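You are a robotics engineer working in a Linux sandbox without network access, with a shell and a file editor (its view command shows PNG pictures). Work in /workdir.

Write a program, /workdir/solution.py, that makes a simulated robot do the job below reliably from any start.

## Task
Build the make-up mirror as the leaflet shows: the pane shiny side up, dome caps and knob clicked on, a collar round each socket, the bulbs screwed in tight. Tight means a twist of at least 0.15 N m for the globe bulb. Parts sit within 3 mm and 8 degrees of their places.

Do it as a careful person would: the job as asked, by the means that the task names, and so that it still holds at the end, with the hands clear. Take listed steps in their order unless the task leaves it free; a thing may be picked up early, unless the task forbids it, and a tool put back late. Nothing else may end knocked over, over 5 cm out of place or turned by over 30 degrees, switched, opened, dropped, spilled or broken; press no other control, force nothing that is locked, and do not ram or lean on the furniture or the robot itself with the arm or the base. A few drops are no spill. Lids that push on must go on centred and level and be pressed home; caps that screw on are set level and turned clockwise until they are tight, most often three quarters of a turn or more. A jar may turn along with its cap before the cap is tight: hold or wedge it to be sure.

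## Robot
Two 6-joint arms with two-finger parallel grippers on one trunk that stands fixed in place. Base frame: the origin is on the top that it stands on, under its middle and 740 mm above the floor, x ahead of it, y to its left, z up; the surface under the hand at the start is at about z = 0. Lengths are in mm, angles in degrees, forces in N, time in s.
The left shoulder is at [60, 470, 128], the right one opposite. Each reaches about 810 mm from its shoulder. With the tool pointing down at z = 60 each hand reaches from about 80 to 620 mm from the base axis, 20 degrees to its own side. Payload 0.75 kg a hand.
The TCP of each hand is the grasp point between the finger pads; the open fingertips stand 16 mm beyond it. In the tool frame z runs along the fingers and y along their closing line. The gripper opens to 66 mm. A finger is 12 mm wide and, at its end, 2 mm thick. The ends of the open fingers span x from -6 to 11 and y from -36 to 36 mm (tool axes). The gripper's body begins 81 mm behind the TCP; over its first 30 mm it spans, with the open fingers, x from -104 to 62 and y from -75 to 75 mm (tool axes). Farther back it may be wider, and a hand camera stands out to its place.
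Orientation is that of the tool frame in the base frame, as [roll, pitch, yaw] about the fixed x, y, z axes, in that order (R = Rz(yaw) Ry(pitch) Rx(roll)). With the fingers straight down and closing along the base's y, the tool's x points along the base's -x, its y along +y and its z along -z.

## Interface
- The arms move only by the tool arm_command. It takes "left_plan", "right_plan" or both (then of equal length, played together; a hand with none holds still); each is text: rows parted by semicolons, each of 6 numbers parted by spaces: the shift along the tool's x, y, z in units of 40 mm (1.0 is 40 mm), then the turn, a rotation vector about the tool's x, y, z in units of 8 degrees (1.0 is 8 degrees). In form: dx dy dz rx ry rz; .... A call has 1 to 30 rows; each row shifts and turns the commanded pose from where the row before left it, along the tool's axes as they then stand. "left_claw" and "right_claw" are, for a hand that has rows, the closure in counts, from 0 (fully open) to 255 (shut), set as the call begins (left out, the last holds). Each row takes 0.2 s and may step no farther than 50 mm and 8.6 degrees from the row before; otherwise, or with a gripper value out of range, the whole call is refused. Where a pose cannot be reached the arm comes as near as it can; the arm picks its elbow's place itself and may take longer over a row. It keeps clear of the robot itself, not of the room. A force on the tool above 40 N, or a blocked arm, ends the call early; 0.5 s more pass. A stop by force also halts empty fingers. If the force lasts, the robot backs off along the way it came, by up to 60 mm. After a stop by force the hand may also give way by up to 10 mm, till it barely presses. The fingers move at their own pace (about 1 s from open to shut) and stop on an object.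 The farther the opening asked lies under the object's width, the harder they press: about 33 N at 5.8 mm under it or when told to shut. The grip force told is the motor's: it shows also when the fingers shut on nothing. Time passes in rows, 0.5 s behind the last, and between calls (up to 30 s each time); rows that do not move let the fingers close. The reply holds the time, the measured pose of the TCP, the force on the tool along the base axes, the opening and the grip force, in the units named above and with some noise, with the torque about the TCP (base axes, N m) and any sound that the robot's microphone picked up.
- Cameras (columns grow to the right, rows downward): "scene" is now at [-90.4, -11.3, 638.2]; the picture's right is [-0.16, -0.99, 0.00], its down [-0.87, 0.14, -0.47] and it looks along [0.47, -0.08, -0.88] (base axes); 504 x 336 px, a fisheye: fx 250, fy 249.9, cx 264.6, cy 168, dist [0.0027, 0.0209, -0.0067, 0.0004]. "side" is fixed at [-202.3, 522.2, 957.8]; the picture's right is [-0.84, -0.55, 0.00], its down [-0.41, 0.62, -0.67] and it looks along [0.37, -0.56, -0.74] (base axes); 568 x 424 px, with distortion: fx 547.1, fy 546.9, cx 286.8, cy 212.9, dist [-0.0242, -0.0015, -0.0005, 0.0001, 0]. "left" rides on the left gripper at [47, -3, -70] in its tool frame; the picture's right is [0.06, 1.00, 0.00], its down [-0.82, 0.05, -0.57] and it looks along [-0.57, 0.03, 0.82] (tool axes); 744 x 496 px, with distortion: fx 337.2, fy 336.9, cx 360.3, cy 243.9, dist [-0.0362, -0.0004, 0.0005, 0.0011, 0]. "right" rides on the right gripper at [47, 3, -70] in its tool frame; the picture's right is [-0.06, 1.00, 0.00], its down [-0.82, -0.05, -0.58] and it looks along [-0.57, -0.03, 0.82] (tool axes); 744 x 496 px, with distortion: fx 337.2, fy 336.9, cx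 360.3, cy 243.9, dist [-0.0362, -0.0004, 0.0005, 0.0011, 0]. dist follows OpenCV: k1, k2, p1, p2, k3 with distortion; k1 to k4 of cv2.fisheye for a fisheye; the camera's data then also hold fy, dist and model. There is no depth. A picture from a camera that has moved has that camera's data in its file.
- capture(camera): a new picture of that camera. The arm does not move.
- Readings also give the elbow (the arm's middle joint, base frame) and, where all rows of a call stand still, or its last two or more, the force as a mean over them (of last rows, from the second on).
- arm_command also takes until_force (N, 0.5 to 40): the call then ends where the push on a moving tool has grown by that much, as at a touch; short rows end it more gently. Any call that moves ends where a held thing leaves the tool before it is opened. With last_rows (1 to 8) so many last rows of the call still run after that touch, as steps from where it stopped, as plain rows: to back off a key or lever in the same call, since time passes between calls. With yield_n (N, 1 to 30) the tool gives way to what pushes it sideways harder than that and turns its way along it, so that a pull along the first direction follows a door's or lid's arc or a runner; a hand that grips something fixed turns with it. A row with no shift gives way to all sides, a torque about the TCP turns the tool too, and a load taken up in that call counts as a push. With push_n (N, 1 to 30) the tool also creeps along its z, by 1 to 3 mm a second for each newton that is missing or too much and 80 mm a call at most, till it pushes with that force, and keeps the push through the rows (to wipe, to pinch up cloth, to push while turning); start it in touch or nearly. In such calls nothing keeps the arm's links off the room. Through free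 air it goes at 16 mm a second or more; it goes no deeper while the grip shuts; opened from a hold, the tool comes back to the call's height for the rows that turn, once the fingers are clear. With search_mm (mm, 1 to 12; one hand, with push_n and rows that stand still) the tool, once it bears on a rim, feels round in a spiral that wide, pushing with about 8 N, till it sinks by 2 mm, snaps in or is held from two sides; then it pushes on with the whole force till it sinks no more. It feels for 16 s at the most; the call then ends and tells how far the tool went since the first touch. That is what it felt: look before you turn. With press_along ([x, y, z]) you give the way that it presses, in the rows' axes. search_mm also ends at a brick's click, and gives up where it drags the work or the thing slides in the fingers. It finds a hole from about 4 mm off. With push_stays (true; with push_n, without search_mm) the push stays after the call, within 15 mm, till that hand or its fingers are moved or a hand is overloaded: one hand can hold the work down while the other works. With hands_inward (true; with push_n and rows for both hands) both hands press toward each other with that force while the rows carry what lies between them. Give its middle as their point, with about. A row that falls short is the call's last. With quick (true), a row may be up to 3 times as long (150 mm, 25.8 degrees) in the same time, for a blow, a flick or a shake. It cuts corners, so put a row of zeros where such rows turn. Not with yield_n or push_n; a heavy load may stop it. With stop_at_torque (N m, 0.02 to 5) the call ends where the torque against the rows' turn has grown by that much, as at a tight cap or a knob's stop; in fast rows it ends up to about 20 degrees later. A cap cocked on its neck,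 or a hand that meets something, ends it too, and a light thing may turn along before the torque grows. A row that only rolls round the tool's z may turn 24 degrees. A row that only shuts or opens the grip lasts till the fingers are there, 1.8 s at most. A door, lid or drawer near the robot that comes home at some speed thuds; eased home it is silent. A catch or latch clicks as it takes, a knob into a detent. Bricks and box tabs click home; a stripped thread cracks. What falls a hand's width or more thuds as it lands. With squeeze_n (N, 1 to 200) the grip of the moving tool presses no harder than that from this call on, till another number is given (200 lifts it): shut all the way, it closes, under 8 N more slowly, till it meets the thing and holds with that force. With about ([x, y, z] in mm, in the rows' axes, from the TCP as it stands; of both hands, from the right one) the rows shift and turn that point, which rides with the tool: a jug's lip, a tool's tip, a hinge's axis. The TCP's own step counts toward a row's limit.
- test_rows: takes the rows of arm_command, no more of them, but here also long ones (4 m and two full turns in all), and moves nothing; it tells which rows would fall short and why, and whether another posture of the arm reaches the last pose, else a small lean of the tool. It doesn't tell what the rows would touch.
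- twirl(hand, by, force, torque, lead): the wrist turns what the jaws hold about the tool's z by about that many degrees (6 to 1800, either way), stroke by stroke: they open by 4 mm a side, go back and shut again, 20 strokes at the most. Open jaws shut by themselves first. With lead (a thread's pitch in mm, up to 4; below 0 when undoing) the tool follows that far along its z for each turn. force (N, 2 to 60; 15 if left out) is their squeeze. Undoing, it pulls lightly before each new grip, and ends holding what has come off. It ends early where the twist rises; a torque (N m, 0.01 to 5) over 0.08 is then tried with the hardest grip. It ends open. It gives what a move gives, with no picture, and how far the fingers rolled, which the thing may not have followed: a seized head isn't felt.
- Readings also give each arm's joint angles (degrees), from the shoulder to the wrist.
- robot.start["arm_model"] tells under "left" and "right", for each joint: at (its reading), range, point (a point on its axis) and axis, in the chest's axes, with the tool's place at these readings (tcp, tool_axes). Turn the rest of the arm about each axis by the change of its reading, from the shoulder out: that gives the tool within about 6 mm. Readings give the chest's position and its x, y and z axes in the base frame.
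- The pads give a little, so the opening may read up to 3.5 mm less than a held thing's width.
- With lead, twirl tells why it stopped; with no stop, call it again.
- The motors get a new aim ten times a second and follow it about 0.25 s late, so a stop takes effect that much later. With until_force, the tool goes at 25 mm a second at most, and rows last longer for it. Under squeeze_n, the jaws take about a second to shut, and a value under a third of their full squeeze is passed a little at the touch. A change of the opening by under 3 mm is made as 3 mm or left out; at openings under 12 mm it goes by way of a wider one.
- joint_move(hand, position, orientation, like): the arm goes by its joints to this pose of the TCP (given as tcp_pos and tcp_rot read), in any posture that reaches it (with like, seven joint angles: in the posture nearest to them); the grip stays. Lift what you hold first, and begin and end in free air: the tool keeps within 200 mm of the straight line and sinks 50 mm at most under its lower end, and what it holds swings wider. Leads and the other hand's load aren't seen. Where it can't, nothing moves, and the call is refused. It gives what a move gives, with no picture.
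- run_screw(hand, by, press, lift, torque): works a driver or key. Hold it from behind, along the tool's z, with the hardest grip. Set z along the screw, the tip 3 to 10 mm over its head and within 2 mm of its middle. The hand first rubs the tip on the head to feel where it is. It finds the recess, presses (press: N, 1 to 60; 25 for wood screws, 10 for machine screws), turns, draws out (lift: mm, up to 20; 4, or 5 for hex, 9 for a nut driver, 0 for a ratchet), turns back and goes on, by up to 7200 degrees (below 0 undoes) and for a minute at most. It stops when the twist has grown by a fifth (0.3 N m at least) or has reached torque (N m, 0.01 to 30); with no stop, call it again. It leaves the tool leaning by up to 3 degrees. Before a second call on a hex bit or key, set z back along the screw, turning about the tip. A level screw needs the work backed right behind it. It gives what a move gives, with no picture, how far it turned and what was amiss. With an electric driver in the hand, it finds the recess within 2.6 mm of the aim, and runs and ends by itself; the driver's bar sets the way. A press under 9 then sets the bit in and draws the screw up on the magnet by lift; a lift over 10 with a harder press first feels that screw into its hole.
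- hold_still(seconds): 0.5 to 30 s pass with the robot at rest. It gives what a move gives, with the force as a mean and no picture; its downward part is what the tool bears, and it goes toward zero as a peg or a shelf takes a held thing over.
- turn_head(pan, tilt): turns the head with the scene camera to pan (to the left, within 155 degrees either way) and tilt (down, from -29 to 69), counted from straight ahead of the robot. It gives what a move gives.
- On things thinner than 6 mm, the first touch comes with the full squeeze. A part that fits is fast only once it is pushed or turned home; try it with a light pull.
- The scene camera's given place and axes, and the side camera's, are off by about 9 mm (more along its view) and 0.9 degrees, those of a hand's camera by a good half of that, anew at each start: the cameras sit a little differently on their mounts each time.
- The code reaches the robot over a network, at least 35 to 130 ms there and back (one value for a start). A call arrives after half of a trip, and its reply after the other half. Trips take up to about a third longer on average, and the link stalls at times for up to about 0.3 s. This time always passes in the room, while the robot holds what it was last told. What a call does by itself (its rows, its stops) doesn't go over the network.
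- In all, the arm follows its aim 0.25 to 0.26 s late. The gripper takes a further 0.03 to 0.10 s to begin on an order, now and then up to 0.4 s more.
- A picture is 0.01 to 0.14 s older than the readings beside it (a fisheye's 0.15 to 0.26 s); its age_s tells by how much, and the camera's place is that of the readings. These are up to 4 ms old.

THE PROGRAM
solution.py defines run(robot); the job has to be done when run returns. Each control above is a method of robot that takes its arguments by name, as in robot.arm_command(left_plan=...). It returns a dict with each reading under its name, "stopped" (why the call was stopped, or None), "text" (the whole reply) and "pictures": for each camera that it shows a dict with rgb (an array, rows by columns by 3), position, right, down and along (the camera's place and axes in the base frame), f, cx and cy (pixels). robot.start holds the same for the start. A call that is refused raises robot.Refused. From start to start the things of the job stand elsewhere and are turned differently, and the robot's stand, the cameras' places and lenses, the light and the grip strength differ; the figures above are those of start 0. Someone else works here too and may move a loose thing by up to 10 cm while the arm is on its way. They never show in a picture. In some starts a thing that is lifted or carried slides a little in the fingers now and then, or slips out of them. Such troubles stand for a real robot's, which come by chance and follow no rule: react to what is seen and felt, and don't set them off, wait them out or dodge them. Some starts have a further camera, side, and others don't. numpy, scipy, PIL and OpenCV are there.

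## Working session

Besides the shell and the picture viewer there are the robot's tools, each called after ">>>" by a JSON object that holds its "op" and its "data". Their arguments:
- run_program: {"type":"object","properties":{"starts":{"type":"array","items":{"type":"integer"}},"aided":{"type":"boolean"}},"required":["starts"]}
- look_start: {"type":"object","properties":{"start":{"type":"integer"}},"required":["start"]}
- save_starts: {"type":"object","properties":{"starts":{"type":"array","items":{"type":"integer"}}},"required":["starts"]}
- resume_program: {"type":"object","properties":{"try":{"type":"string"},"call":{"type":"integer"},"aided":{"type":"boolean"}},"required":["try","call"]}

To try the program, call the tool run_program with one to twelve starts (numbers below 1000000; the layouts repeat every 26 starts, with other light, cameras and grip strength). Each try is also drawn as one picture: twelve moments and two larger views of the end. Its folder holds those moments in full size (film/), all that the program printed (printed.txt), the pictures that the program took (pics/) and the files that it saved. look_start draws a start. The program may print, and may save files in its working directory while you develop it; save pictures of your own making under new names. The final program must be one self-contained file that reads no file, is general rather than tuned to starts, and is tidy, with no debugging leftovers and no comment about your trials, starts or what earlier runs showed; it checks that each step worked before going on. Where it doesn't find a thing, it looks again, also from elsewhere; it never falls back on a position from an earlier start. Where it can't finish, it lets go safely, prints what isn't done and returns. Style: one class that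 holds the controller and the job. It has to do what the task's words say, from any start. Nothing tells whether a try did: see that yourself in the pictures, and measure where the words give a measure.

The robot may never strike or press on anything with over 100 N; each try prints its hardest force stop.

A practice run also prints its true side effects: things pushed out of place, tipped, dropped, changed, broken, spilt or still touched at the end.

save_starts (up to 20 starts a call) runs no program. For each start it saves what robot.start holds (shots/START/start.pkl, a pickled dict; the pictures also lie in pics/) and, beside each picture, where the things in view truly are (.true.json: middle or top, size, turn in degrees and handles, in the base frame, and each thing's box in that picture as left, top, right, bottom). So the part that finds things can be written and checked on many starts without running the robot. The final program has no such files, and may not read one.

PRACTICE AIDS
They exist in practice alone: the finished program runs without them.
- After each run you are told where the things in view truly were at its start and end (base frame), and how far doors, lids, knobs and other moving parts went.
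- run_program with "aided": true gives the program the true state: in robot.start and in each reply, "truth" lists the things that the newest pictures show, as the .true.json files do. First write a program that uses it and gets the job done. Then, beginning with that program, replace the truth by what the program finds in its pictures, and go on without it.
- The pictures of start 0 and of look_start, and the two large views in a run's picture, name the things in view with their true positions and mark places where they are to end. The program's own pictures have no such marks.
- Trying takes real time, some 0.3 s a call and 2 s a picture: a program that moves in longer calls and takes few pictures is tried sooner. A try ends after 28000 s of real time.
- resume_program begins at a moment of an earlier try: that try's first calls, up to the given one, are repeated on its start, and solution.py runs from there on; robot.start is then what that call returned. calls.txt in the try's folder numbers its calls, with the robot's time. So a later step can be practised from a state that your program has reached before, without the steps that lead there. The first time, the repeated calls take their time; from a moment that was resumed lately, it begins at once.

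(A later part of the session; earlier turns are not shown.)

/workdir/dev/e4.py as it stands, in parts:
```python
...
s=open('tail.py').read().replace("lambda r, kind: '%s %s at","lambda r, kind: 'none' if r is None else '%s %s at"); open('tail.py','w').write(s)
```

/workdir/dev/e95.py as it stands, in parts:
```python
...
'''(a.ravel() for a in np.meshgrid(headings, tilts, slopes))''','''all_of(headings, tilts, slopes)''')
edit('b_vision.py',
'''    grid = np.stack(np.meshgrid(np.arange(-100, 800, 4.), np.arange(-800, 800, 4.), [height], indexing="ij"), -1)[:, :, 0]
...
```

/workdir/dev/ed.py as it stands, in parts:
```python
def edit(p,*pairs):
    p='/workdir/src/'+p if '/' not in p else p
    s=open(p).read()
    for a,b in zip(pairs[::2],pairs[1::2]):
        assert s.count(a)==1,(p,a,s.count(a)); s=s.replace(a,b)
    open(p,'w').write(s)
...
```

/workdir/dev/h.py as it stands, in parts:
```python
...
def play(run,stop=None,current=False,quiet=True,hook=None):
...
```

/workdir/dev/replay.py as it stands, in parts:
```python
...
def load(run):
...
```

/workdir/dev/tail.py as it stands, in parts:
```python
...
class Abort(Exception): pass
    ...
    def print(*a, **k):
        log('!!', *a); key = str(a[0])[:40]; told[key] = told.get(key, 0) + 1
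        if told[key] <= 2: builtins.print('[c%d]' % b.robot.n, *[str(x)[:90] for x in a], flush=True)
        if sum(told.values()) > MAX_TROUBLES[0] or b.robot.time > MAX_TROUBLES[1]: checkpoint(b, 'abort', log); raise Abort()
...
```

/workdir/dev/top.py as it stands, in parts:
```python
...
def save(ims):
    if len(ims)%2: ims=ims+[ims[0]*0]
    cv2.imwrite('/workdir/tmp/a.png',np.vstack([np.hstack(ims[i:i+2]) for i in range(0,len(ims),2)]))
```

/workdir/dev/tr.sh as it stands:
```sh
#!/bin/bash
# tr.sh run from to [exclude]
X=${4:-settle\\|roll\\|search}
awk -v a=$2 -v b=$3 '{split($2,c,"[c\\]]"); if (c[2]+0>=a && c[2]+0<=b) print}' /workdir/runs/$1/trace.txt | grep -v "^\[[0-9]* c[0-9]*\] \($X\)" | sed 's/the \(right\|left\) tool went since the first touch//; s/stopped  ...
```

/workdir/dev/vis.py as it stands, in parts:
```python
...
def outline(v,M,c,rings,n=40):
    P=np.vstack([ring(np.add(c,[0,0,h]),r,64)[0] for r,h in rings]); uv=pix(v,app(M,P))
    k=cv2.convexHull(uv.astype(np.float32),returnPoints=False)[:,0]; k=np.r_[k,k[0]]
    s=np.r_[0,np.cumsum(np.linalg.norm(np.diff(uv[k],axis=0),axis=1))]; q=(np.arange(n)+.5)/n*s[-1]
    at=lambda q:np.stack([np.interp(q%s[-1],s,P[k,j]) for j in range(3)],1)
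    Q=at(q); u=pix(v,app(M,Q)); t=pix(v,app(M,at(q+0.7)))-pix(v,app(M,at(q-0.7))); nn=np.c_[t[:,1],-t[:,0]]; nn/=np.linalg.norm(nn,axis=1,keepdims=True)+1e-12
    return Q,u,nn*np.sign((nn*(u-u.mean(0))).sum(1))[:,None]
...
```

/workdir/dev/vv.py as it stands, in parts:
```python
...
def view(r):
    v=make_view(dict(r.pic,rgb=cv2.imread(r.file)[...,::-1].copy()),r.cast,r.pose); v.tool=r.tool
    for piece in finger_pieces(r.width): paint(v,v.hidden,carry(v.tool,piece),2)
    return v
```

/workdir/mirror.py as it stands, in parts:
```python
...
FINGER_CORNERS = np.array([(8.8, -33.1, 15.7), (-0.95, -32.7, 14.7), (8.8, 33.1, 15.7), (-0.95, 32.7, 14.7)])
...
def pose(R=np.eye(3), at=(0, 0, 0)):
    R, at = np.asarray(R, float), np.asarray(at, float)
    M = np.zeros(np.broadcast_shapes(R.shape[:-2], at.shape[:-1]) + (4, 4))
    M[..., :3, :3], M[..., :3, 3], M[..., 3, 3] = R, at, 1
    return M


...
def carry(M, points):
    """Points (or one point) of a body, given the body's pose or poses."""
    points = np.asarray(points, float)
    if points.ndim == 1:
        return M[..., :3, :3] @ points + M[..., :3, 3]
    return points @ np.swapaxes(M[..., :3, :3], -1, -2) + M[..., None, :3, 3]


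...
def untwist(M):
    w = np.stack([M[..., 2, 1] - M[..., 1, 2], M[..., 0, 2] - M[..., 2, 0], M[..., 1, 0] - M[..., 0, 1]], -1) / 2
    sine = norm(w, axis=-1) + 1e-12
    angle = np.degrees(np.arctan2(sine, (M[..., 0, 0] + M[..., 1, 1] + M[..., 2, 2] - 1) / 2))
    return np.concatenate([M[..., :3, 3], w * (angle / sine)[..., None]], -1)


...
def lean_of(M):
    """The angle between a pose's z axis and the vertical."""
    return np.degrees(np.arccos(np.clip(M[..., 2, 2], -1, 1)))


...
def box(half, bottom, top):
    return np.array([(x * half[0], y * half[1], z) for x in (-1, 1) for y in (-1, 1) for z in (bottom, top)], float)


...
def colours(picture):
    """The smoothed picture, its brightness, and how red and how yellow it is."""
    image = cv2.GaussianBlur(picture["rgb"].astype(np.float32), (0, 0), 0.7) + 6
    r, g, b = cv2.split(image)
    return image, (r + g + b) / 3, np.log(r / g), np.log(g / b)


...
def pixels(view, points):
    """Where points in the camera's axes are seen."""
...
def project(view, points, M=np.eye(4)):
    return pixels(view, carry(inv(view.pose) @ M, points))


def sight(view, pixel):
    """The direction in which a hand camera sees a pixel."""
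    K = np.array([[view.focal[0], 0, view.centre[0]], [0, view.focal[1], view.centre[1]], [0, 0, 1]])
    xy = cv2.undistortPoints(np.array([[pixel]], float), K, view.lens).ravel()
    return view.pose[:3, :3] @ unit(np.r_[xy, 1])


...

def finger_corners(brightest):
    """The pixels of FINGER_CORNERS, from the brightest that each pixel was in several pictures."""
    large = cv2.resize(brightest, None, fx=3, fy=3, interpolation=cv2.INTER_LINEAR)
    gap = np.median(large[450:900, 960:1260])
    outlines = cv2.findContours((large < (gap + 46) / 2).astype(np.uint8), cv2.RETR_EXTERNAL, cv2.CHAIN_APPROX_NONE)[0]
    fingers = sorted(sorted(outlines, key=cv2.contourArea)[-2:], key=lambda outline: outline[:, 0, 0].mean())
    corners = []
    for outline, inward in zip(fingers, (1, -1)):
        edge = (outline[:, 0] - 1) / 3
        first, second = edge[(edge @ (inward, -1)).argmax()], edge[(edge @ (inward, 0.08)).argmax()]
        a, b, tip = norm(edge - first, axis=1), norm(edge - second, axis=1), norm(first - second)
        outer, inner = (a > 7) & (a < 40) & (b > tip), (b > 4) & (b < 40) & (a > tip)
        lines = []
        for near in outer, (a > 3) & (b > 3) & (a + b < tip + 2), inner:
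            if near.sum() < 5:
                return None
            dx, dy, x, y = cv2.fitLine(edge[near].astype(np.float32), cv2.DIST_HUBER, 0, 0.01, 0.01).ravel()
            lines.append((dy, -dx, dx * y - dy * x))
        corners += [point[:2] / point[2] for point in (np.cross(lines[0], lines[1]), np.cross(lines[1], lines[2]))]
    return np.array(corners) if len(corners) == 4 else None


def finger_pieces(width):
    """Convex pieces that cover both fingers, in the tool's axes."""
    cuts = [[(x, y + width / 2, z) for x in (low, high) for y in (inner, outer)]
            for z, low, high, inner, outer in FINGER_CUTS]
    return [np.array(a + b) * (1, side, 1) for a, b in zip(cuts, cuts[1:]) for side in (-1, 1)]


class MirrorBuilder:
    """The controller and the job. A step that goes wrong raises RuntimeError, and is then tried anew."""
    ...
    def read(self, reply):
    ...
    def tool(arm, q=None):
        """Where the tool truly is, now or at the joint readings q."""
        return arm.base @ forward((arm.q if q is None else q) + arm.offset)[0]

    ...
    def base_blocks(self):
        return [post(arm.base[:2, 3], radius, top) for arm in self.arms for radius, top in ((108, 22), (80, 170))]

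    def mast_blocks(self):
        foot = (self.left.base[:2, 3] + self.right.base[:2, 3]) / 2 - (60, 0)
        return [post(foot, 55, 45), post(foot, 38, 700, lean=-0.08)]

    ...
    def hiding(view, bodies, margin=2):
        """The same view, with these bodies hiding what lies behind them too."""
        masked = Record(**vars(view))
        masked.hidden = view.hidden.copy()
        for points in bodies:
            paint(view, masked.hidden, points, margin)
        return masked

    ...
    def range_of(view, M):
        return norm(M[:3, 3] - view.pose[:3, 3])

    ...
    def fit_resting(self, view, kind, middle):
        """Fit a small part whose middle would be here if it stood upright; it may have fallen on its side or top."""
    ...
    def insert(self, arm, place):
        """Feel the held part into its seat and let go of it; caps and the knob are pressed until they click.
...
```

View /workdir/runs/038_start138/film.png

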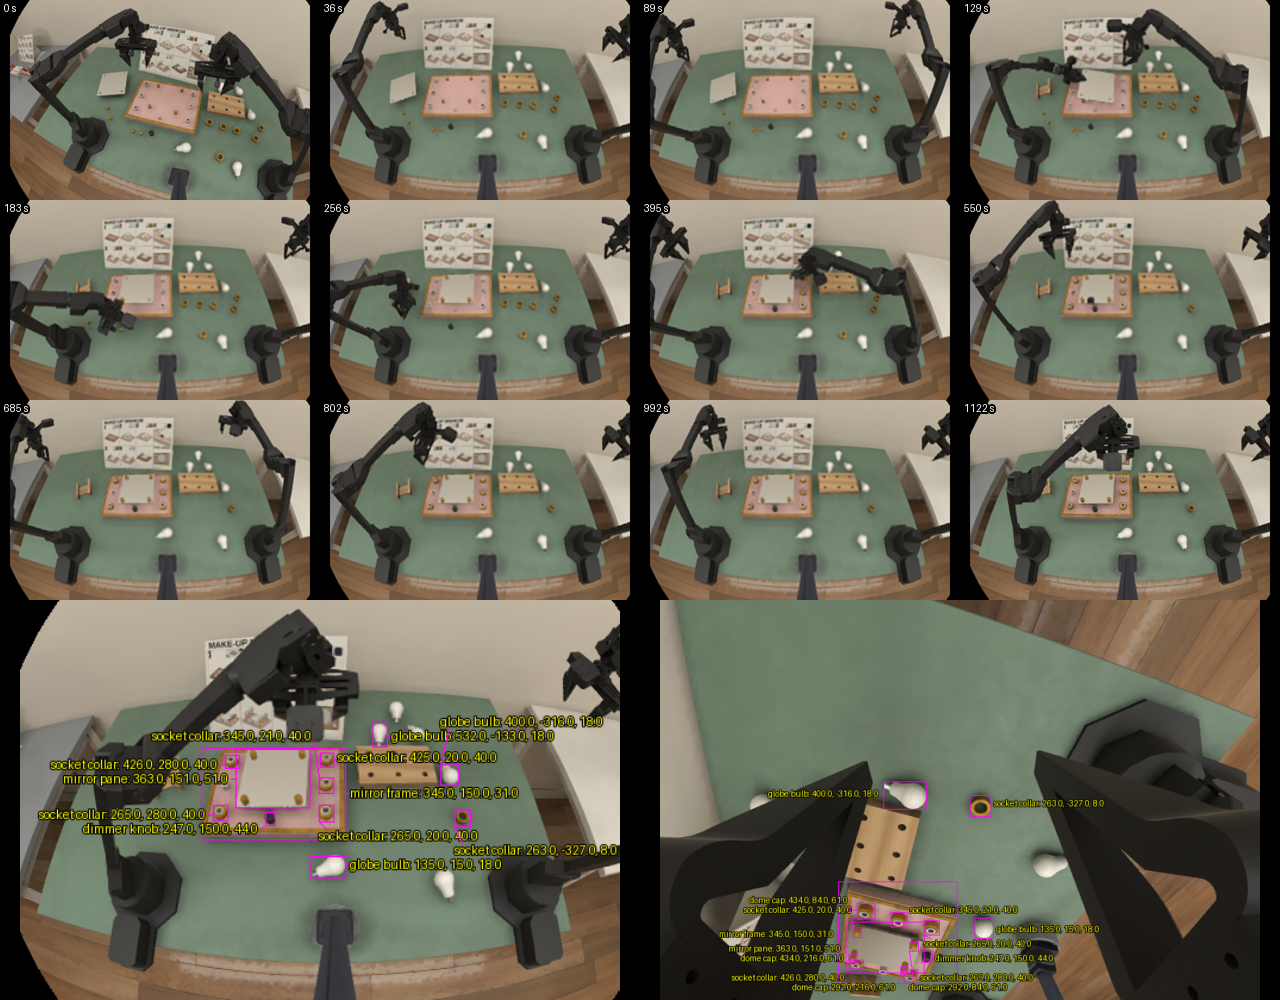

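```bash
cd /workdir/dev; grep -v glance ../runs/038_start138/trace.txt | tail -20 | cut -c1-220; cat ../exp/full.py; cat tail.py; cat pics.py; cat h.py
```

```text
[977 c541] search bulb(380,-313,23|72) bulb(532,-243,23|71) bulb(651,-196,23|68) bulb(96,-241,23|71) bulb(507,-132,47|98) bulb(136,3,22|67) bulb(545,-129,23|66) knob(260,-324,-0)
[1043 c578] search bulb(380,-313,23|72) bulb(507,-132,47|98) bulb(545,-129,23|66) bulb(651,-196,23|68) bulb(95,-241,22|67) bulb(136,3,21|67) bulb(532,-243,23|71) knob(260,-324,-0)
[1043 c578] !! a collar is not to be found
[1054 c585] search bulb(380,-313,23|72) bulb(507,-132,47|98) bulb(545,-129,23|66) bulb(651,-196,23|68) bulb(95,-241,22|67) bulb(136,3,21|67) bulb(532,-243,23|71) knob(260,-324,-0)
[1054 c585] !! a collar is not to be found
[1062 c591] search bulb(380,-313,23|72) bulb(507,-132,47|98) bulb(545,-129,23|66) bulb(651,-196,23|68) bulb(95,-241,22|67) bulb(136,3,21|67) bulb(532,-243,23|71) knob(260,-324,-0)
[1062 c591] !! a collar is not to be found
[1074 c597] search bulb(380,-313,23|72) bulb(507,-132,47|98) bulb(545,-129,23|66) bulb(651,-196,23|68) bulb(95,-241,22|67) bulb(136,3,21|67) bulb(532,-243,23|71) knob(260,-324,-0)
[1074 c597] !! a collar is not to be found
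[1082 c603] search bulb(380,-313,23|72) bulb(507,-132,47|98) bulb(545,-129,23|66) bulb(651,-196,23|68) bulb(95,-241,22|67) bulb(136,3,21|67) bulb(532,-243,23|71) knob(260,-324,-0)
[1082 c603] !! a collar is not to be found
[1091 c609] search bulb(380,-313,23|72) bulb(507,-132,47|98) bulb(545,-129,23|66) bulb(651,-196,23|68) bulb(95,-241,22|67) bulb(136,3,21|67) bulb(532,-243,23|71) knob(260,-324,-0)
[1091 c609] !! a collar is not to be found
[1099 c615] search bulb(380,-313,23|72) bulb(507,-132,47|98) bulb(545,-129,23|66) bulb(651,-196,23|68) bulb(95,-241,22|67) bulb(136,3,21|67) bulb(532,-243,23|71) knob(260,-324,-0)
[1099 c615] !! a collar is not to be found
[1109 c621] search bulb(380,-313,23|72) bulb(507,-132,47|98) bulb(545,-129,23|66) bulb(651,-196,23|68) bulb(95,-241,22|67) bulb(136,3,21|67) bulb(532,-243,23|71) knob(260,-324,-0)
[1109 c621] !! a collar is not to be found
[1121 c627] search bulb(380,-313,23|72) bulb(507,-132,47|98) bulb(545,-129,23|66) bulb(651,-196,23|68) bulb(95,-241,22|67) bulb(136,3,21|67) bulb(532,-243,23|71) knob(260,-324,-0)
[1121 c627] !! a collar is not to be found
[1121 c627] checkpoint abort
def run(robot):
    b = MirrorBuilder(Rec(robot)); traced(b)
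    try: b.build()
    except Abort: pass
    except Exception: traceback.print_exc()
import pickle, time as _time, traceback, os
np.set_printoptions(precision=2, suppress=True, linewidth=200)
cv2.setNumThreads(1)
class Rec:
    def __init__(s, robot):
        s.r = robot; s.start = robot.start; s.Refused = robot.Refused; s.n = 0; s.time = robot.start['time']; s.pics = 0
        s.f = open('log.pkl', 'wb'); s.dump(('start', {}, robot.start))
    def dump(s, e):
        n, k, r = e; r = dict(r)
        if r.get('pictures'): r['pictures'] = {c: dict(p, rgb=cv2.imencode('.png', p['rgb'], [cv2.IMWRITE_PNG_COMPRESSION, 1])[1] if n == 'start' else None) for c, p in r['pictures'].items()}
        pickle.dump((n, k, r), s.f); s.f.flush()
    def __getattr__(s, n):
        f = getattr(s.r, n)
        def g(**k):
            try: r = f(**k)
            except s.Refused as e:
                s.dump((n, k, dict(refused=str(e)))); raise
            s.n += 1; s.time = r.get('time', s.time); s.pics += n == 'capture'; s.last = r; s.dump((n, k, r)); return r
        return g
def state(b):
    d = {k: v for k, v in vars(b).items() if k != 'robot'}
    return d
def checkpoint(b, name, log=None):
    class P(pickle.Pickler):
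        def persistent_id(s, o):
            for i, k in enumerate(KINDS):
                if o is k: return i
    P(open(name + '.ck', 'wb')).dump(state(b)); log('checkpoint', name) if log else say(b, 'checkpoint', name)
def restore(b, path):
    class U(pickle.Unpickler):
        def persistent_load(s, i): return KINDS[i]
    vars(b).update(U(open(path, 'rb')).load())
def say(b, *a):
    print('[%d c%d p%d]' % (b.robot.time, b.robot.n, b.robot.pics), *a, flush=True)
def parts(b):
    return ' '.join('%s(%.0f,%.0f,%.0f%s)' % (p.kind.name[:4], *p.pose[:3, 3], '|%.0f' % lean_of(p.pose) if lean_of(p.pose) > 1 else '') for p in sorted(b.loose, key=lambda p: p.kind.name))
def brief(b, arm, r):
    import re
    t = [l for l in r['text'].split('\n') if not re.match(r'(left|right)[_ ](tcp|force|ft|grip|grasp|joint|elbow|mean)|chest|head|time', l)]
    return 'F %s w %.1f %s' % (np.array(r.get(arm.name + '_mean force', r[arm.name + '_force'])), arm.width, ' '.join(t)[:260])
def where(b, arm, seat):
    return carry(b.tool(arm), arm.held.grip[:3, 3]) - b.on_frame(arm.held.kind.seats[seat])
def resumed(robot, path):
    b = object.__new__(MirrorBuilder); restore(b, '/workdir/runs/' + path + '.ck'); b.robot = Rec(robot)
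    b.left, b.right = b.arms
    b.read(robot.start if 'left_tcp_pos' in robot.start else robot.hold_still(seconds=0.5)); return b
class Abort(Exception): pass
MAX_TROUBLES = [14, 2600]
def traced(b):
    """Write a trace of the steps into trace.txt; print only troubles."""
    global print
    import builtins
    T = open('trace.txt', 'w'); B = MirrorBuilder
    def log(*a): builtins.print('[%d c%d]' % (b.robot.time, b.robot.n), *a, file=T, flush=True)
    told = {}
    def print(*a, **k):
        log('!!', *a); key = str(a[0])[:40]; told[key] = told.get(key, 0) + 1
        if told[key] <= 2: builtins.print('[c%d]' % b.robot.n, *[str(x)[:90] for x in a], flush=True)
        if sum(told.values()) > MAX_TROUBLES[0] or b.robot.time > MAX_TROUBLES[1]: checkpoint(b, 'abort', log); raise Abort()
    def wrap(name, text):
        f = getattr(B, name)
        def g(s, *a, **k):
            r = f(s, *a, **k)
            try: log(name, text(r, *a, **k))
            except Exception as e: log(name, 'log error', repr(e))
            return r
        setattr(B, name, g)
    def rel(arm):
        p = b.load_pose(arm)[:3, 3]
        if arm.held.kind is None: return p
        d = [p - b.on_frame(x) for x in arm.held.kind.seats]; return min(d, key=norm)
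    tl = lambda T_: 180 - lean_of(T_)
    wrap('plan', lambda r, kind: 'none' if r is None else '%s %s at %s lean %.0f tilt %.0f cost %.1f %s' % (kind.name, r.grasp.arm.name, r.grasp.part.pose[:3, 3].round(), lean_of(r.grasp.part.pose), tl(r.grasp.tool), r.cost, 'relay %s' % r.lay.place.pose[:3, 3] if r.lay else ''))
    wrap('drag_out', lambda r, kind: parts(b)); wrap('glance', lambda r, arm, p, d, *a, **k: '%s %s' % (d, parts(b) if d < 300 else ''))
    wrap('pick', lambda r, g: '%s w %.1f' % (r, g.arm.width))
    wrap('measure_grip', lambda r, arm, v: '%s %s' % (arm.held.grip[:3, 3], arm.held.grip[:3, 2]))
    wrap('measure_frame', lambda r, *a: '%s %.2f' % (r[:3, 3], bearing(r[:3, 0])))
    wrap('track', lambda r, v, kind, *a: 'n %d share %.2f z %.1f lean %.1f' % (r.count, r.share, r.pose[2, 3], lean_of(r.pose)))
    wrap('settle', lambda r, arm, goal, point, *a: carry(b.tool(arm), point) - carry(goal, point))
    wrap('press', lambda r, arm, f, n, **k: '%s %s %s %s' % (f, k or '', rel(arm) if arm.held else b.tool(arm)[:3, 3], brief(b, arm, r)))
    wrap('click', lambda r, arm, p: '%s %s' % (b.snapped, rel(arm) if arm.held else b.tool(arm)[:3, 3]))
    wrap('measure_globe', lambda r, arm, part: '%s h %.1f' % (r - b.on_frame(SOCKETS[part.seat]), part.height))
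    wrap('roll', lambda r, arm, *a, **k: '%.0f %s tz %.2f' % (arm.q[5], r['stopped'] and r['stopped'][:50], r[arm.name + '_ft_torque'][2]))
    wrap('tighten', lambda r, arm: '%s %.1f %s' % (r, arm.q[5], b.robot.last[arm.name + '_ft_torque']))
    wrap('screwing_stance', lambda r, part: '%s seat %d cost %.1f %d..%d' % (r.arm.name, part.seat, r.cost, r.least, r.most))
    wrap('inspect', lambda r, arm, v, part: '%s %d done %s' % (part.kind.name, part.seat, part.done))
    wrap('insert', lambda r, arm, place: 'DONE seat %d' % place.seat); wrap('screw_in', lambda r, part: 'DONE')
    wrap('find_frame_again', lambda r, arm: '%s %.1f' % (b.frame[:3, 3], bearing(b.frame[:3, 0])))
    wrap('find_pane', lambda r: '%s %.1f' % (b.pane[:3, 3], bearing(b.pane[:3, 0])))
    wrap('pane_plan', lambda h: 'side %.0f t %.0f slew %d flip %d turn %d tilt %d c %.1f' % (bearing(h.edge[:3, 0]), inv(h.edge)[1, 3], h.slew, h.flip, h.turn, h.tilt, h.cost))
    wrap('take_pane', lambda r, h: 'w %.1f' % h.arm.width)
    wrap('measure_pane', lambda r, arm, v: 'grip change %s far holes %s F %s' % (untwist(inv(arm.held.hold.grip) @ arm.held.grip), np.array([h_ - s_ for h_ in carry(r, np.c_[HOLES, np.zeros(4)]) for s_ in [min((b.on_frame(x) for x in STUDS), key=lambda s_: norm(s_ - h_))] if h_[2] < r[2, 3]]).ravel(), b.robot.last.get(arm.name + '_force')))
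    wrap('inspect_pane', lambda r: 'DONE')
    wrap('search', lambda r, *a: parts(b)); wrap('prepare', lambda r: parts(b))
    wrap('calibrate', lambda r, arm: '%s %s %s' % (arm.name, untwist(inv(arm.shoulder) @ arm.base), arm.offset))
    f = B.persist; count = [0]
    def persist(s, *a, **k):
        checkpoint(b, 'step%d' % count[0], log); count[0] += 1
        return f(s, *a, **k)
    B.persist = persist
    return log
"""pics.py run:call[:x0,y0,x1,y1] ... -> tmp/a.png (nearest capture at or before call)"""
from h import *
ims=[];C={}
for a in sys.argv[1:]:
    p=a.split(':'); L=C.setdefault(p[0],load(p[0]) if p[0] not in C else None); n=int(p[1])
    while L[n][0]!='capture': n-=1
    im=cv2.imread(L[n][2]['file'])
    if len(p)>2:
        x0,y0,x1,y1=map(int,p[2].split(',')); im=im[y0:y1,x0:x1]; z=min(744/im.shape[1],496/im.shape[0]); im=cv2.resize(im,None,fx=z,fy=z,interpolation=cv2.INTER_CUBIC)
    im=cv2.copyMakeBorder(im[:496,:744],0,max(496-im.shape[0],0),0,max(744-im.shape[1],0),0); cv2.putText(im,'%s c%d'%(p[0],n),(5,20),0,.6,(0,255,255),2); ims.append(im)
if len(ims)%2 and len(ims)>1: ims.append(ims[0]*0)
cv2.imwrite('/workdir/tmp/a.png',np.vstack([np.hstack(ims[i:i+2]) for i in range(0,len(ims),2)]))
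"""harness: b,views = play(run, until=call)  -- replays a run with its own (or the current) code"""
import sys,types,io,contextlib,re; sys.path.insert(0,'/workdir/dev')
from replay import *
from numpy.linalg import inv,norm
def play(run,stop=None,current=False,quiet=True,hook=None):
    src=open(f'/workdir/runs/{run}/solution.py').read()
    if current: src=open('/workdir/mirror.py').read()+'\n'+(src[src.index('import pickle, time as _time'):] if 'import pickle, time as _time' in src else '')
    m=types.ModuleType('m'); exec(compile(src,'sol','exec'),vars(m)); R=Replay(run,stop); m.Rec=lambda r:r; m.checkpoint=lambda *a:None; import os; os.chdir('/workdir/tmp')
    box=m.Record(views=[],b=None,m=m,R=R)
    look=m.MirrorBuilder.look
    def look2(s,arm,*a,**k):
        v=look(s,arm,*a,**k); box.b=s; v.n=R.n; v.file=R.file; v.arm=arm; v.grip=arm.held and arm.held.grip.copy(); v.frame=s.frame; box.views=box.views[-3:]+[v]; return v
    m.MirrorBuilder.look=look2
    if hook: hook(m,box)
    with contextlib.redirect_stdout(io.StringIO() if quiet else sys.stdout),contextlib.redirect_stderr(io.StringIO() if quiet else sys.stderr):
        try: m.run(R)
        except End as e: box.end=str(e)
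    return box
def show(m,v,items,zoom=2,reach=2,around=None,size=300):
    im=cv2.resize(np.clip(v.image[...,::-1]-6,0,255).astype(np.uint8),None,fx=zoom,fy=zoom,interpolation=cv2.INTER_CUBIC)
    for tr,M in items:
      for points,ahead,away,colour in tr(v,M):
        if not len(points): continue
        at=m.project(v,points,M); normal=m.unit(m.project(v,ahead,M)-at)@[[0,-1],[1,0]]; normal*=np.sign((normal*(m.project(v,away,M)-at)).sum(1))[:,None]
        f,c=m.find_edges(v,at,normal,colour,reach); d=((f-at)*normal).sum(1); free=m.in_view(v,at)
        for a,dd,cc,fr in zip(at,d,c,free):
            if fr: cv2.circle(im,tuple(int(x*zoom+(zoom-1)/2+.5) for x in a),2 if zoom>1 else 1,(255,0,0) if not cc else (0,255,0) if abs(dd)<.9 else (0,0,255),-1)
    if around is not None:
        c=(m.project(v,np.asarray(around,float))*zoom).astype(int); im=im[max(c[1]-size,0):c[1]+size,max(c[0]-size,0):c[0]+size]
    return im
```

```bash
cd /workdir/dev; ls ../runs/038_start138/pics | awk -F_ '$1+0>=300 && $1+0<=360' | grep -v json | tr '\n' ' '; ls ../runs/038_start138
```

```text
303_left.png 306_right.png 314_right.png 320_right.png 324_left.png 331_left.png 343_left.png 346_right.png 354_right.png 356_right.png 360_left.png abort.ck
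calls.txt
film
film.png
log.pkl
pics
printed.txt
solution.py
step0.ck
step1.ck
step2.ck
step3.ck
step4.ck
trace.txt
```

```bash
cd /workdir/dev; cat > d55.py <<'EOF'
from h import *
np.set_printoptions(precision=1,suppress=True)
def hook(m,box):
    f=m.MirrorBuilder.remember
    def g(s,view,new):
        r=f(s,view,new)
        if norm(new.pose[:2,3]-(263,-327))<25 and box.R.n>299: print(box.R.n,new.kind.name,new.pose[:3,3],round(m.lean_of(new.pose)),new.count,round(new.share,2),round(new.whole,2),'doubt',getattr(new,'doubt',None),'range',round(s.range_of(view,new.pose)),m.project(view,new.pose[None,:3,3]),file=sys.__stdout__)
        return r
    m.MirrorBuilder.remember=g
play('038_start138',stop=345,hook=hook)
EOF
OMP_NUM_THREADS=1 python d55.py
```

```text
302 collar [ 256.33 -340.51   -0.66] 0 95 0.86 0.86 doubt 203.81591883559156 range 152 [[361.43 144.33]]
310 knob [ 260.41 -323.87   -0.36] 0 32 0.89 0.89 doubt 416.88759816916695 range 329 [[345.55 108.92]]
310 collar [ 260.61 -323.75   -0.6 ] 0 85 0.89 0.89 doubt 420.4732917714513 range 330 [[345.48 108.68]]
310 collar [ 260.61 -323.75   -0.6 ] 0 85 0.89 0.89 doubt 420.4732917714513 range 330 [[345.48 108.68]]
312 collar [ 260.37 -323.84   -0.64] 0 84 0.88 0.88 doubt 424.8646553646781 range 332 [[343.59 113.74]]
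312 collar [ 260.37 -323.84   -0.64] 0 84 0.88 0.88 doubt 424.8646553646781 range 332 [[343.59 113.74]]
321 collar [ 260.25 -324.17   -0.65] 0 87 0.95 0.95 doubt 590.2014383032675 range 528 [[705.01 135.13]]
321 collar [ 260.25 -324.17   -0.65] 0 87 0.95 0.95 doubt 590.2014383032675 range 528 [[705.01 135.13]]
333 collar [ 261.16 -325.31   -0.15] 0 69 0.96 0.66 doubt 1035.7293931853985 range 447 [[22.02 49.29]]
333 collar [ 261.16 -325.31   -0.15] 0 69 0.96 0.66 doubt 1035.7293931853985 range 447 [[22.02 49.29]]
```

```bash
cd /workdir/dev; W=260 ./tr.sh 038_start143 0 60 | head -30; W=330 ./tr.sh 038_start143 230 300 "settle\|roll" | head -70
```

```text
[c0] checkpoint step0
[c16] calibrate left [-2.07 -7.82 -0.3 0.1 0.01 -0.03] [ 0. 0.17 -0.33 0.25 1.88 2.66]
[c18] glance 400 
[c20] glance 400 
[c22] glance 400 
[c24] glance 400 
[c26] glance 400 
[c28] glance 400 
[c30] glance 400 
[c32] glance 400 
[c59] !! the right arm could not be calibrated
[c232] glance 330 
[c234] glance 330 
[c236] glance 330 
[c238] glance 330 
[c240] glance 330 
[c242] glance 330 
[c244] glance 330 
[c246] glance 330 
[c250] glance 330 
[c253] glance 330 
[c255] glance 330 
[c257] glance 330 
[c259] glance 330 
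[c261] glance 330 
[c263] glance 330 
[c265] glance 330 
[c265] search bulb(410,-302,67) bulb(476,-203,22|67) bulb(569,-241,23|71) bulb(545,-367,23|71) bulb(229,-352,23|71) bulb(192,-193,22|68) coll(100,-133,-1) coll(254,-445,-1) coll(67,-346,-1) coll(269,-173,-1) coll(63,-266,-1) coll(110,-204,-0)
[c265] !! a knob is not to be found
[c267] glance 330 
[c269] glance 330 
[c272] glance 330 
[c272] search bulb(410,-302,67) bulb(476,-203,22|67) bulb(569,-241,23|71) bulb(545,-367,23|71) bulb(229,-352,23|71) bulb(192,-193,22|68) coll(100,-133,-1) coll(254,-445,-1) coll(67,-346,-1) coll(269,-173,-1) coll(63,-266,-1) coll(110,-204,-0)
[c275] glance 330 
[c278] glance 330 
[c278] search bulb(410,-302,67) bulb(476,-203,22|67) bulb(569,-241,23|71) bulb(545,-367,23|71) bulb(229,-352,23|71) bulb(192,-193,22|68) coll(100,-133,-1) coll(254,-445,-1) coll(67,-346,-1) coll(269,-173,-1) coll(63,-266,-1) coll(110,-204,-0) knob(9,336,12|90)
[c281] glance 220 bulb(410,-302,67) bulb(476,-203,22|67) bulb(569,-241,23|71) bulb(545,-367,23|71) bulb(229,-352,23|71) bulb(192,-193,22|68) coll(100,-133,-1) coll(254,-445,-1) coll(67,-346,-1) coll(269,-173,-1) coll(63,-266,-1) coll(110,-204,-0) knob(14,332,-0)
[c281] plan knob left at [ 14. 332. -0.] lean 0 tilt 48 cost 12.8 relay [390. 600. 0.]
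[c283] track n 64 share 1.00 z -0.1 lean 0.7
[c287] pick True w 22.7
[c289] track n 33 share 0.87 z 42.1 lean 0.3
[c289] measure_grip [ 9.26 0.13 17.1 ] [-0.74 0. -0.67]
[c292] press 1.5 [ -1.35 520.79 7.07] F [-5.14 -2.45 0.76] w 22.7 
[c295] plan knob left at [390. 599. -0.] lean 0 tilt 0 cost 1.4 
```

```bash
cd /workdir/dev; cat > d56.py <<'EOF'
from h import *
np.set_printoptions(precision=1,suppress=True,linewidth=200)
tiles=[]
def hook(m,box):
    f=m.MirrorBuilder.observe
    def g(s,view,anywhere=False):
        P=np.array([[14,332,9.]]); at=m.project(view,P)[0]
        front=m.carry(inv(view.pose),P)[0,2]>30
        r=f(s,view,anywhere)
        if front and 0<at[0]<744 and 0<at[1]<496 and not view.hidden[int(at[1]),int(at[0])]:
            hv=s.hiding(view,list(map(m.block_points,s.base_blocks()+s.mast_blocks())))
            k=[p for p in s.loose if p.kind is m.KNOB]
            seen=s.fit_resting(hv,m.KNOB,P[0])
            print(view.n,view.arm.name,at,'range',round(norm(P[0]-view.pose[:3,3])),'ray',m.sight(view,at),'hidden',hv.hidden[int(at[1]),int(at[0])],'known',len(k),'fit',seen.count,round(seen.share,2),round(seen.whole,2),file=sys.__stdout__)
            im=np.clip(view.image[...,::-1],0,255).astype(np.uint8); im2=im.copy(); im2[hv.hidden>0,2]=150; im2[(hv.hidden==0)&(view.masks['dark']>.5),0]=255
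            t=[cv2.resize(cv2.getRectSubPix(i,(100,100),tuple(map(float,at))),None,fx=2,fy=2) for i in (im,im2)]
            cv2.putText(t[0],str(view.n),(2,15),0,.5,(0,255,255),1); tiles.append(np.vstack(t))
        return r
    m.MirrorBuilder.observe=g
    a=m.MirrorBuilder.adjust
    def h(s,arm,shots,view,corners):
        r=a(s,arm,shots,view,corners)
        if arm.name=='right' and len(shots)>=6:
            q,c=(np.array(x) for x in zip(*shots))
            off=abs(m.untwist(inv(s.tool(arm,q))@c@inv(arm.mount))*(2.5,2.5,2.5,14,14,14)).max(1)
            tips=None if corners is None else (3*(m.pixels(view,m.carry(inv(arm.mount),m.FINGER_CORNERS))-corners)).ravel()
            print(view.n,'adjust',r,len(shots),off,tips,m.untwist(inv(arm.shoulder)@arm.base),file=sys.__stdout__)
        return r
    m.MirrorBuilder.adjust=h
play('038_start143',stop=282,hook=hook)
tiles=tiles[:20]
while len(tiles)%10: tiles.append(tiles[0]*0)
cv2.imwrite('/workdir/tmp/a.png',np.vstack([np.hstack(tiles[i:i+10]) for i in range(0,len(tiles),10)]))
EOF
OMP_NUM_THREADS=1 python d56.py
```

```text
26 left [474.59  55.66] range 416 ray [-0.09  0.33 -0.94] hidden 0 known 0 fit 35 1.0 1.0
32 left [ 72.39 121.71] range 501 ray [-0.13 -0.61 -0.78] hidden 1 known 0 fit 0 0 0
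45 adjust True 6 [0.7  0.57 1.21 0.97 0.43 0.66] None [-8.16 -7.9   2.05  0.04 -0.07  0.27]
48 adjust True 7 [0.82 0.64 1.23 0.97 0.43 0.61 0.82] None [-7.9  -7.95  1.95  0.01 -0.07  0.28]
51 adjust True 8 [1.1  0.69 1.21 0.93 0.49 0.57 0.86 0.94] None [-8.12 -7.84  2.02  0.   -0.06  0.26]
53 adjust False 9 [18.57  5.53  6.7   5.78  8.7  21.46 20.26 20.79 10.15] [  -0.67    1.61  -22.62    8.77    6.46  152.29   16.46 -172.26] [-12.04  -3.57   6.49   0.56  -0.05  -0.34]
55 adjust False 10 [21.21  3.91  5.34  3.97  6.01 23.76 22.32 22.76  8.11  3.47] [  -0.94    1.49  -22.98    8.6     5.05  152.36   18.16 -172.2 ] [-10.62  -3.25   6.6    0.16   0.17  -0.19]
57 adjust False 11 [23.18  3.13  4.21  2.04  3.43 24.95 23.69 23.95  6.29  2.74  2.54] [  -1.06    1.48  -23.35    8.86    6.1   154.16   17.18 -174.51] [-9.52 -2.68  6.72  0.11  0.15 -0.1 ]
59 adjust False 12 [21.02  3.16  1.93  1.91  1.89 21.65 21.07 21.03  4.37  2.84  2.56  2.41] [  -1.07    1.86  -22.46   10.4    19.75  151.94    1.83 -174.32] [-9.7  -4.36  8.63  0.09  0.05 -0.05]
72 adjust True 6 [1.64 1.74 1.16 0.41 1.23 1.54] [ 0.19 -1.76 -0.75  2.01  0.19 -0.12 -0.71 -0.04] [-7.05 -7.34  1.11 -0.18  0.05  0.38]
93 left [ 64.16 156.94] range 475 ray [-0.65 -0.11 -0.75] hidden 0 known 0 fit 38 1.0 1.0
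236 left [ 20.37 142.45] range 450 ray [-0.56 -0.42 -0.71] hidden 1 known 0 fit 17 1.0 0.39
238 left [224.03 296.19] range 395 ray [-0.55  0.2  -0.81] hidden 0 known 0 fit 24 1.0 0.73
240 left [501.36  35.29] range 351 ray [-0.12  0.38 -0.92] hidden 0 known 0 fit 43 0.98 0.98
246 left [ 19.26 123.15] range 451 ray [-0.15 -0.68 -0.72] hidden 1 known 0 fit 0 0 0
278 left [676.19 111.3 ] range 481 ray [-0.63  0.28 -0.73] hidden 0 known 1 fit 41 1.0 1.0
281 left [363.15 127.64] range 227 ray [-0.47  0.44 -0.76] hidden 0 known 1 fit 56 1.0 1.0
```

View /workdir/tmp/a.png

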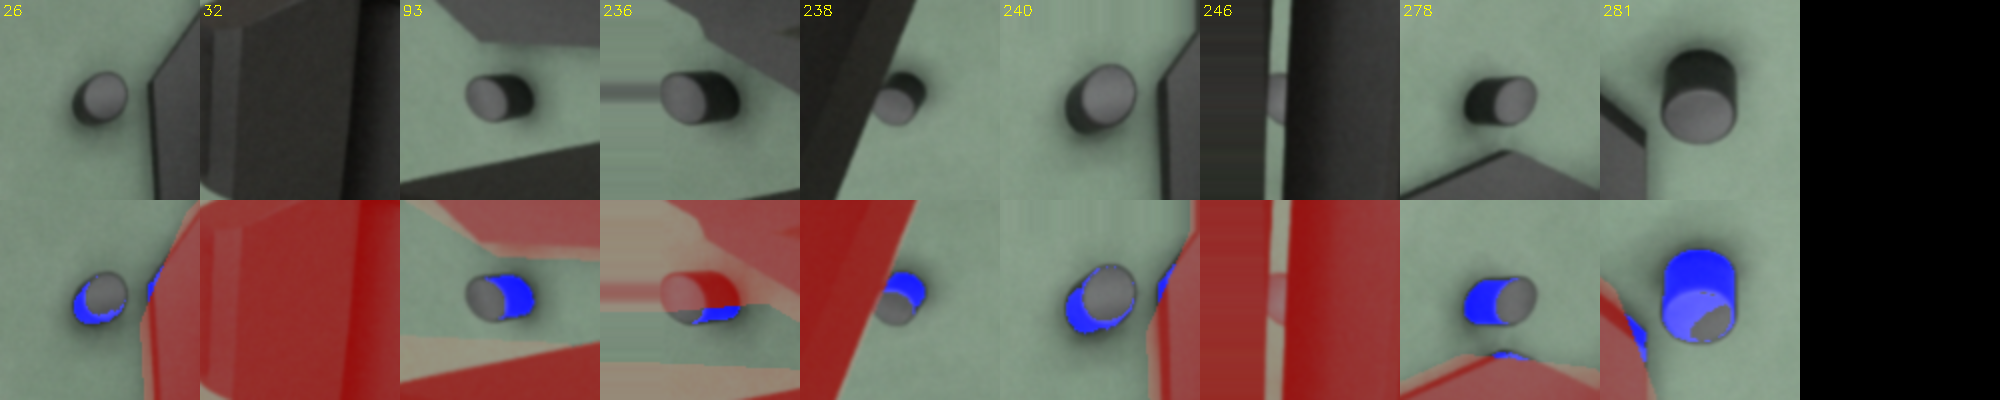

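```bash
cd /workdir/dev; cat > d57.py <<'EOF'
from h import *
np.set_printoptions(precision=1,suppress=True,linewidth=200)
tiles=[]
def hook(m,box):
    f=m.finger_corners
    def g(b):
        r=f(b); print(box.R.n,None if r is None else r.ravel(),np.median(b[150:300,320:420]),file=sys.__stdout__)
        np.save('/workdir/tmp/br%d.npy'%box.R.n,b)
        if box.R.n in (16,45,53,72):
            im=cv2.cvtColor(np.clip(b,0,255).astype(np.uint8),cv2.COLOR_GRAY2BGR); gap=np.median(b[150:300,320:420]); im[b<(gap+46)/2,0]=200
            for c in [] if r is None else r: cv2.circle(im,tuple(int(x) for x in c),4,(0,0,255),1)
            tiles.append(im)
        return r
    m.finger_corners=g
play('038_start143',stop=75,hook=hook)
cv2.imwrite('/workdir/tmp/a.png',np.vstack([np.hstack(tiles[i:i+2]) for i in (0,2)]))
EOF
OMP_NUM_THREADS=1 python d57.py
```

```text
16 [252.84 151.85 257.23 184.93 487.36 167.07 478.36 199.06] 195.64484
45 None 190.6315
48 None 194.12073
51 None 194.19983
53 [252.76 183.64 261.2  214.62 488.51 168.71 472.41 306.22] 194.20819
55 [252.76 183.64 261.2  214.62 488.68 168.75 471.52 306.19] 194.20819
57 [252.76 183.64 261.2  214.62 488.79 168.78 472.17 307.59] 194.20819
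59 [252.77 183.62 261.2  214.63 487.61 168.5  480.57 307.  ] 194.32027
72 [252.91 183.84 261.77 213.81 489.16 168.87 484.04 201.73] 178.69812
```

View /workdir/tmp/a.png

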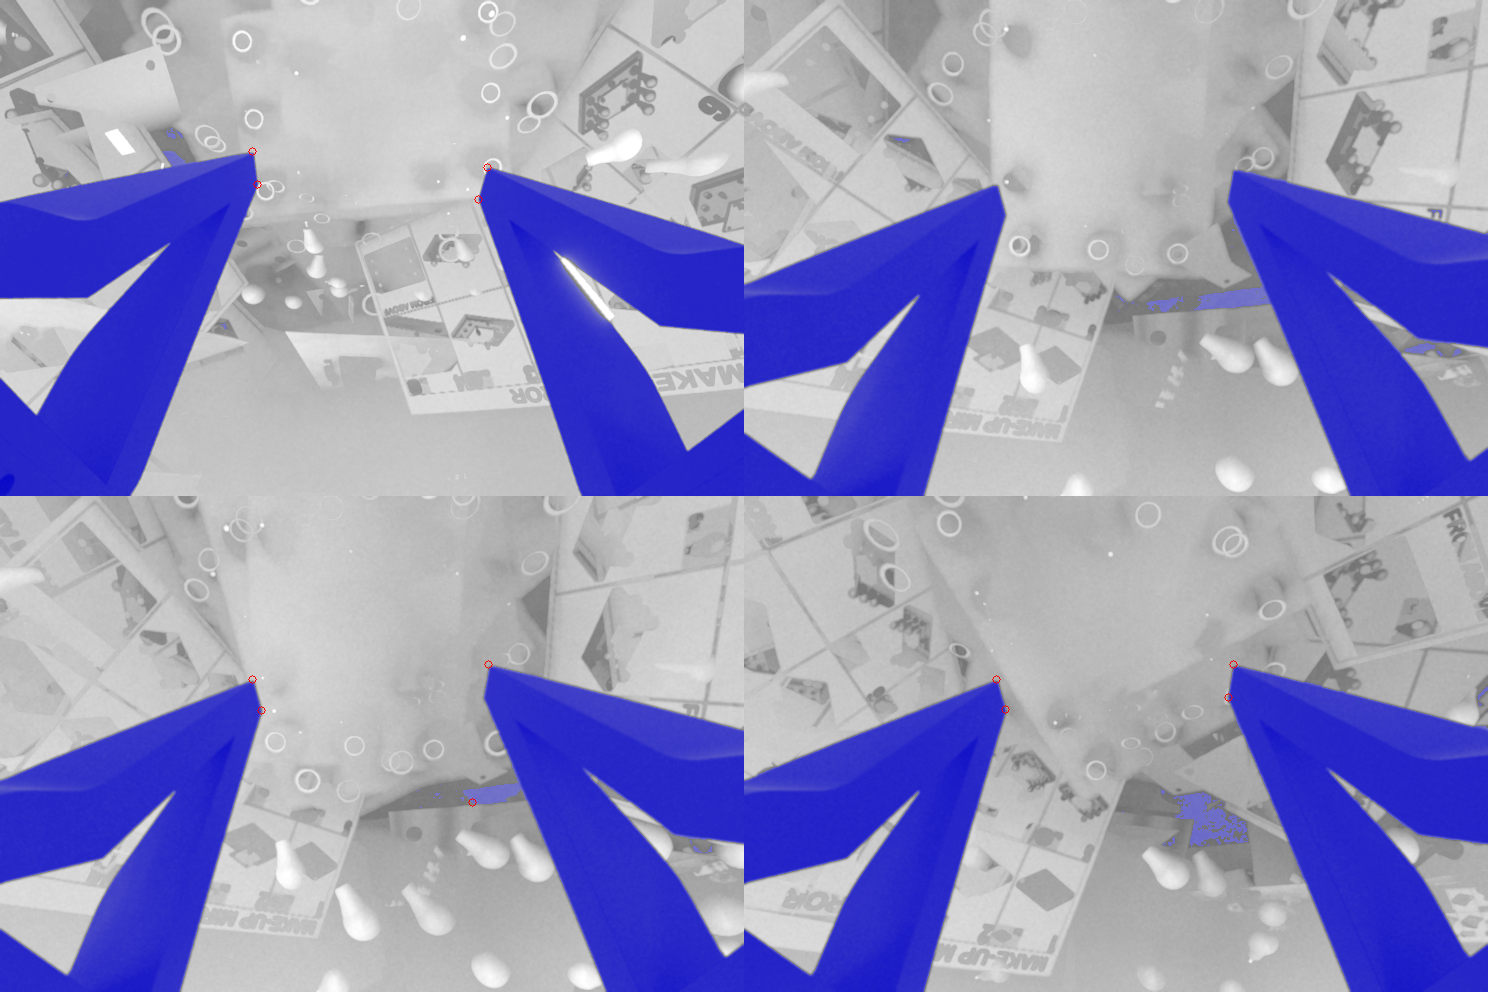

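```bash
cd /workdir/dev; cat > e2.py <<'EOF'
from ed import edit
s=open('/workdir/src/b_vision.py').read()
old=s[s.index('def finger_corners(brightest):'):s.index('def finger_pieces(width):')]
edit('b_vision.py',old,'''def tip_corners(edge, inward):
    """The two corners at the end of a finger's outline; none if it does not end as a finger does."""
    first, second = edge[(edge @ (inward, -1)).argmax()], edge[(edge @ (inward, 0.08)).argmax()]
    a, b, tip = norm(edge - first, axis=1), norm(edge - second, axis=1), norm(first - second)
    sides = (a > 7) & (a < 40) & (b > tip), (a > 3) & (b > 3) & (a + b < tip + 2), (b > 4) & (b < 40) & (a > tip)
    if tip > 45 or min(side.sum() for side in sides) < 5:
        return []
    lines = [cv2.fitLine(edge[side].astype(np.float32), cv2.DIST_HUBER, 0, 0.01, 0.01).ravel() for side in sides]
    outer, end, inner = ((dy, -dx, dx * y - dy * x) for dx, dy, x, y in lines)
    return [point[:2] / point[2] for point in (np.cross(outer, end), np.cross(end, inner))]


def finger_corners(brightest):
    """The pixels of FINGER_CORNERS, from the brightest that each pixel was in several pictures."""
    large = cv2.resize(brightest, None, fx=3, fy=3, interpolation=cv2.INTER_LINEAR)
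    gap = np.median(large[450:900, 960:1260])
    for level in 46 + (gap - 46) * np.array([0.5, 0.4, 0.3]):
        outlines = cv2.findContours((large < level).astype(np.uint8), cv2.RETR_EXTERNAL, cv2.CHAIN_APPROX_NONE)[0]
        fingers = sorted(sorted(outlines, key=cv2.contourArea)[-2:], key=lambda outline: outline[:, 0, 0].mean())
        corners = [corner for outline, inward in zip(fingers, (1, -1))
                   for corner in tip_corners((outline[:, 0] - 1) / 3, inward)]
        if len(corners) == 4:
            return np.array(corners)
    return None


''')
EOF
python e2.py; cd ..; python build.py full; cd dev; cat > d58.py <<'EOF'
import sys,glob,types,numpy as np,cv2
sys.path.insert(0,'/workdir')
import mirror as m
from replay import load
np.set_printoptions(precision=1,suppress=True,linewidth=200)
for f in sorted(glob.glob('/workdir/tmp/br*.npy')): print(f,m.finger_corners(np.load(f)).ravel())
o=types.ModuleType('o'); exec(''.join(open(f).read() for f in sorted(glob.glob('/workdir/src_v6/*.py'))),vars(o))
n=0
for run in sorted(glob.glob('/workdir/runs/03[1-48]_start*')):
    L=load(run.split('/')[-1])
    for side in ('left','right'):
        fs=[e[2]['file'] for e in L[:80] if e[0]=='capture' and e[1]['camera']==side][:6]
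        b=0
        for f in fs: b=np.maximum(b,m.colours(dict(rgb=cv2.imread(f)[...,::-1]))[0].mean(2))
        A,B=o.finger_corners(b),m.finger_corners(b); n+=1
        if A is None or B is None or abs(A-B).max()>.01: print(run[-13:],side,None if A is None else A.ravel(),None if B is None else B.ravel())
print(n)
EOF
OMP_NUM_THREADS=1 python d58.py
```

```text
/workdir/tmp/br16.npy [252.8 151.8 257.2 184.9 487.4 167.1 478.4 199.1]
/workdir/tmp/br45.npy [252.6 184.2 260.8 214.6 489.6 168.8 483.6 201.5]
/workdir/tmp/br48.npy [252.6 184.1 260.9 214.6 489.6 169.4 483.8 201.3]
/workdir/tmp/br51.npy [252.6 184.1 260.9 214.6 489.6 169.4 483.7 201.4]
/workdir/tmp/br53.npy [252.6 184.1 260.9 214.6 489.6 169.4 483.7 201.4]
/workdir/tmp/br55.npy [252.6 184.1 260.9 214.6 489.6 169.4 483.7 201.6]
/workdir/tmp/br57.npy [252.6 184.1 260.9 214.6 489.6 169.4 483.8 201.7]
/workdir/tmp/br59.npy [252.6 184.1 260.9 214.6 489.6 169.4 483.8 201.7]
/workdir/tmp/br72.npy [252.9 183.8 261.8 213.8 489.2 168.9 484.  201.7]
/033_start117 right None [242.7 195.4 252.4 229.  502.6 178.9 495.4 214.9]
/033_start174 right [232.  169.4 241.3 203.3 485.1 155.5 480.5 194.6] [231.8 169.8 241.  203.2 486.4 156.1 479.9 192.2]
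/034_start131 right None [212.1 192.7 225.4 230.6 506.6 173.  498.5 213.1]
/038_start135 left [239.7 173.  241.1 211.1 485.3 189.1 475.7 221.9] [237.5 174.  243.  207.6 485.6 189.6 476.  221.8]
/038_start137 left [233.9 169.9 221.9 248.7 462.6 183.3 454.9 214.9] [226.6 171.5 232.7 203.4 462.8 183.7 455.2 215. ]
/038_start139 left [247.6 191.1 217.9 325.8 471.8 208.3 463.2 238. ] [237.  194.4 243.7 226.2 472.  208.5 463.6 238.1]
/038_start140 left None [229.5 171.8 235.1 201.9 445.9 184.3 439.6 212.4]
/038_start143 right None [252.6 184.2 260.8 214.6 489.6 168.8 483.6 201.5]
120
```

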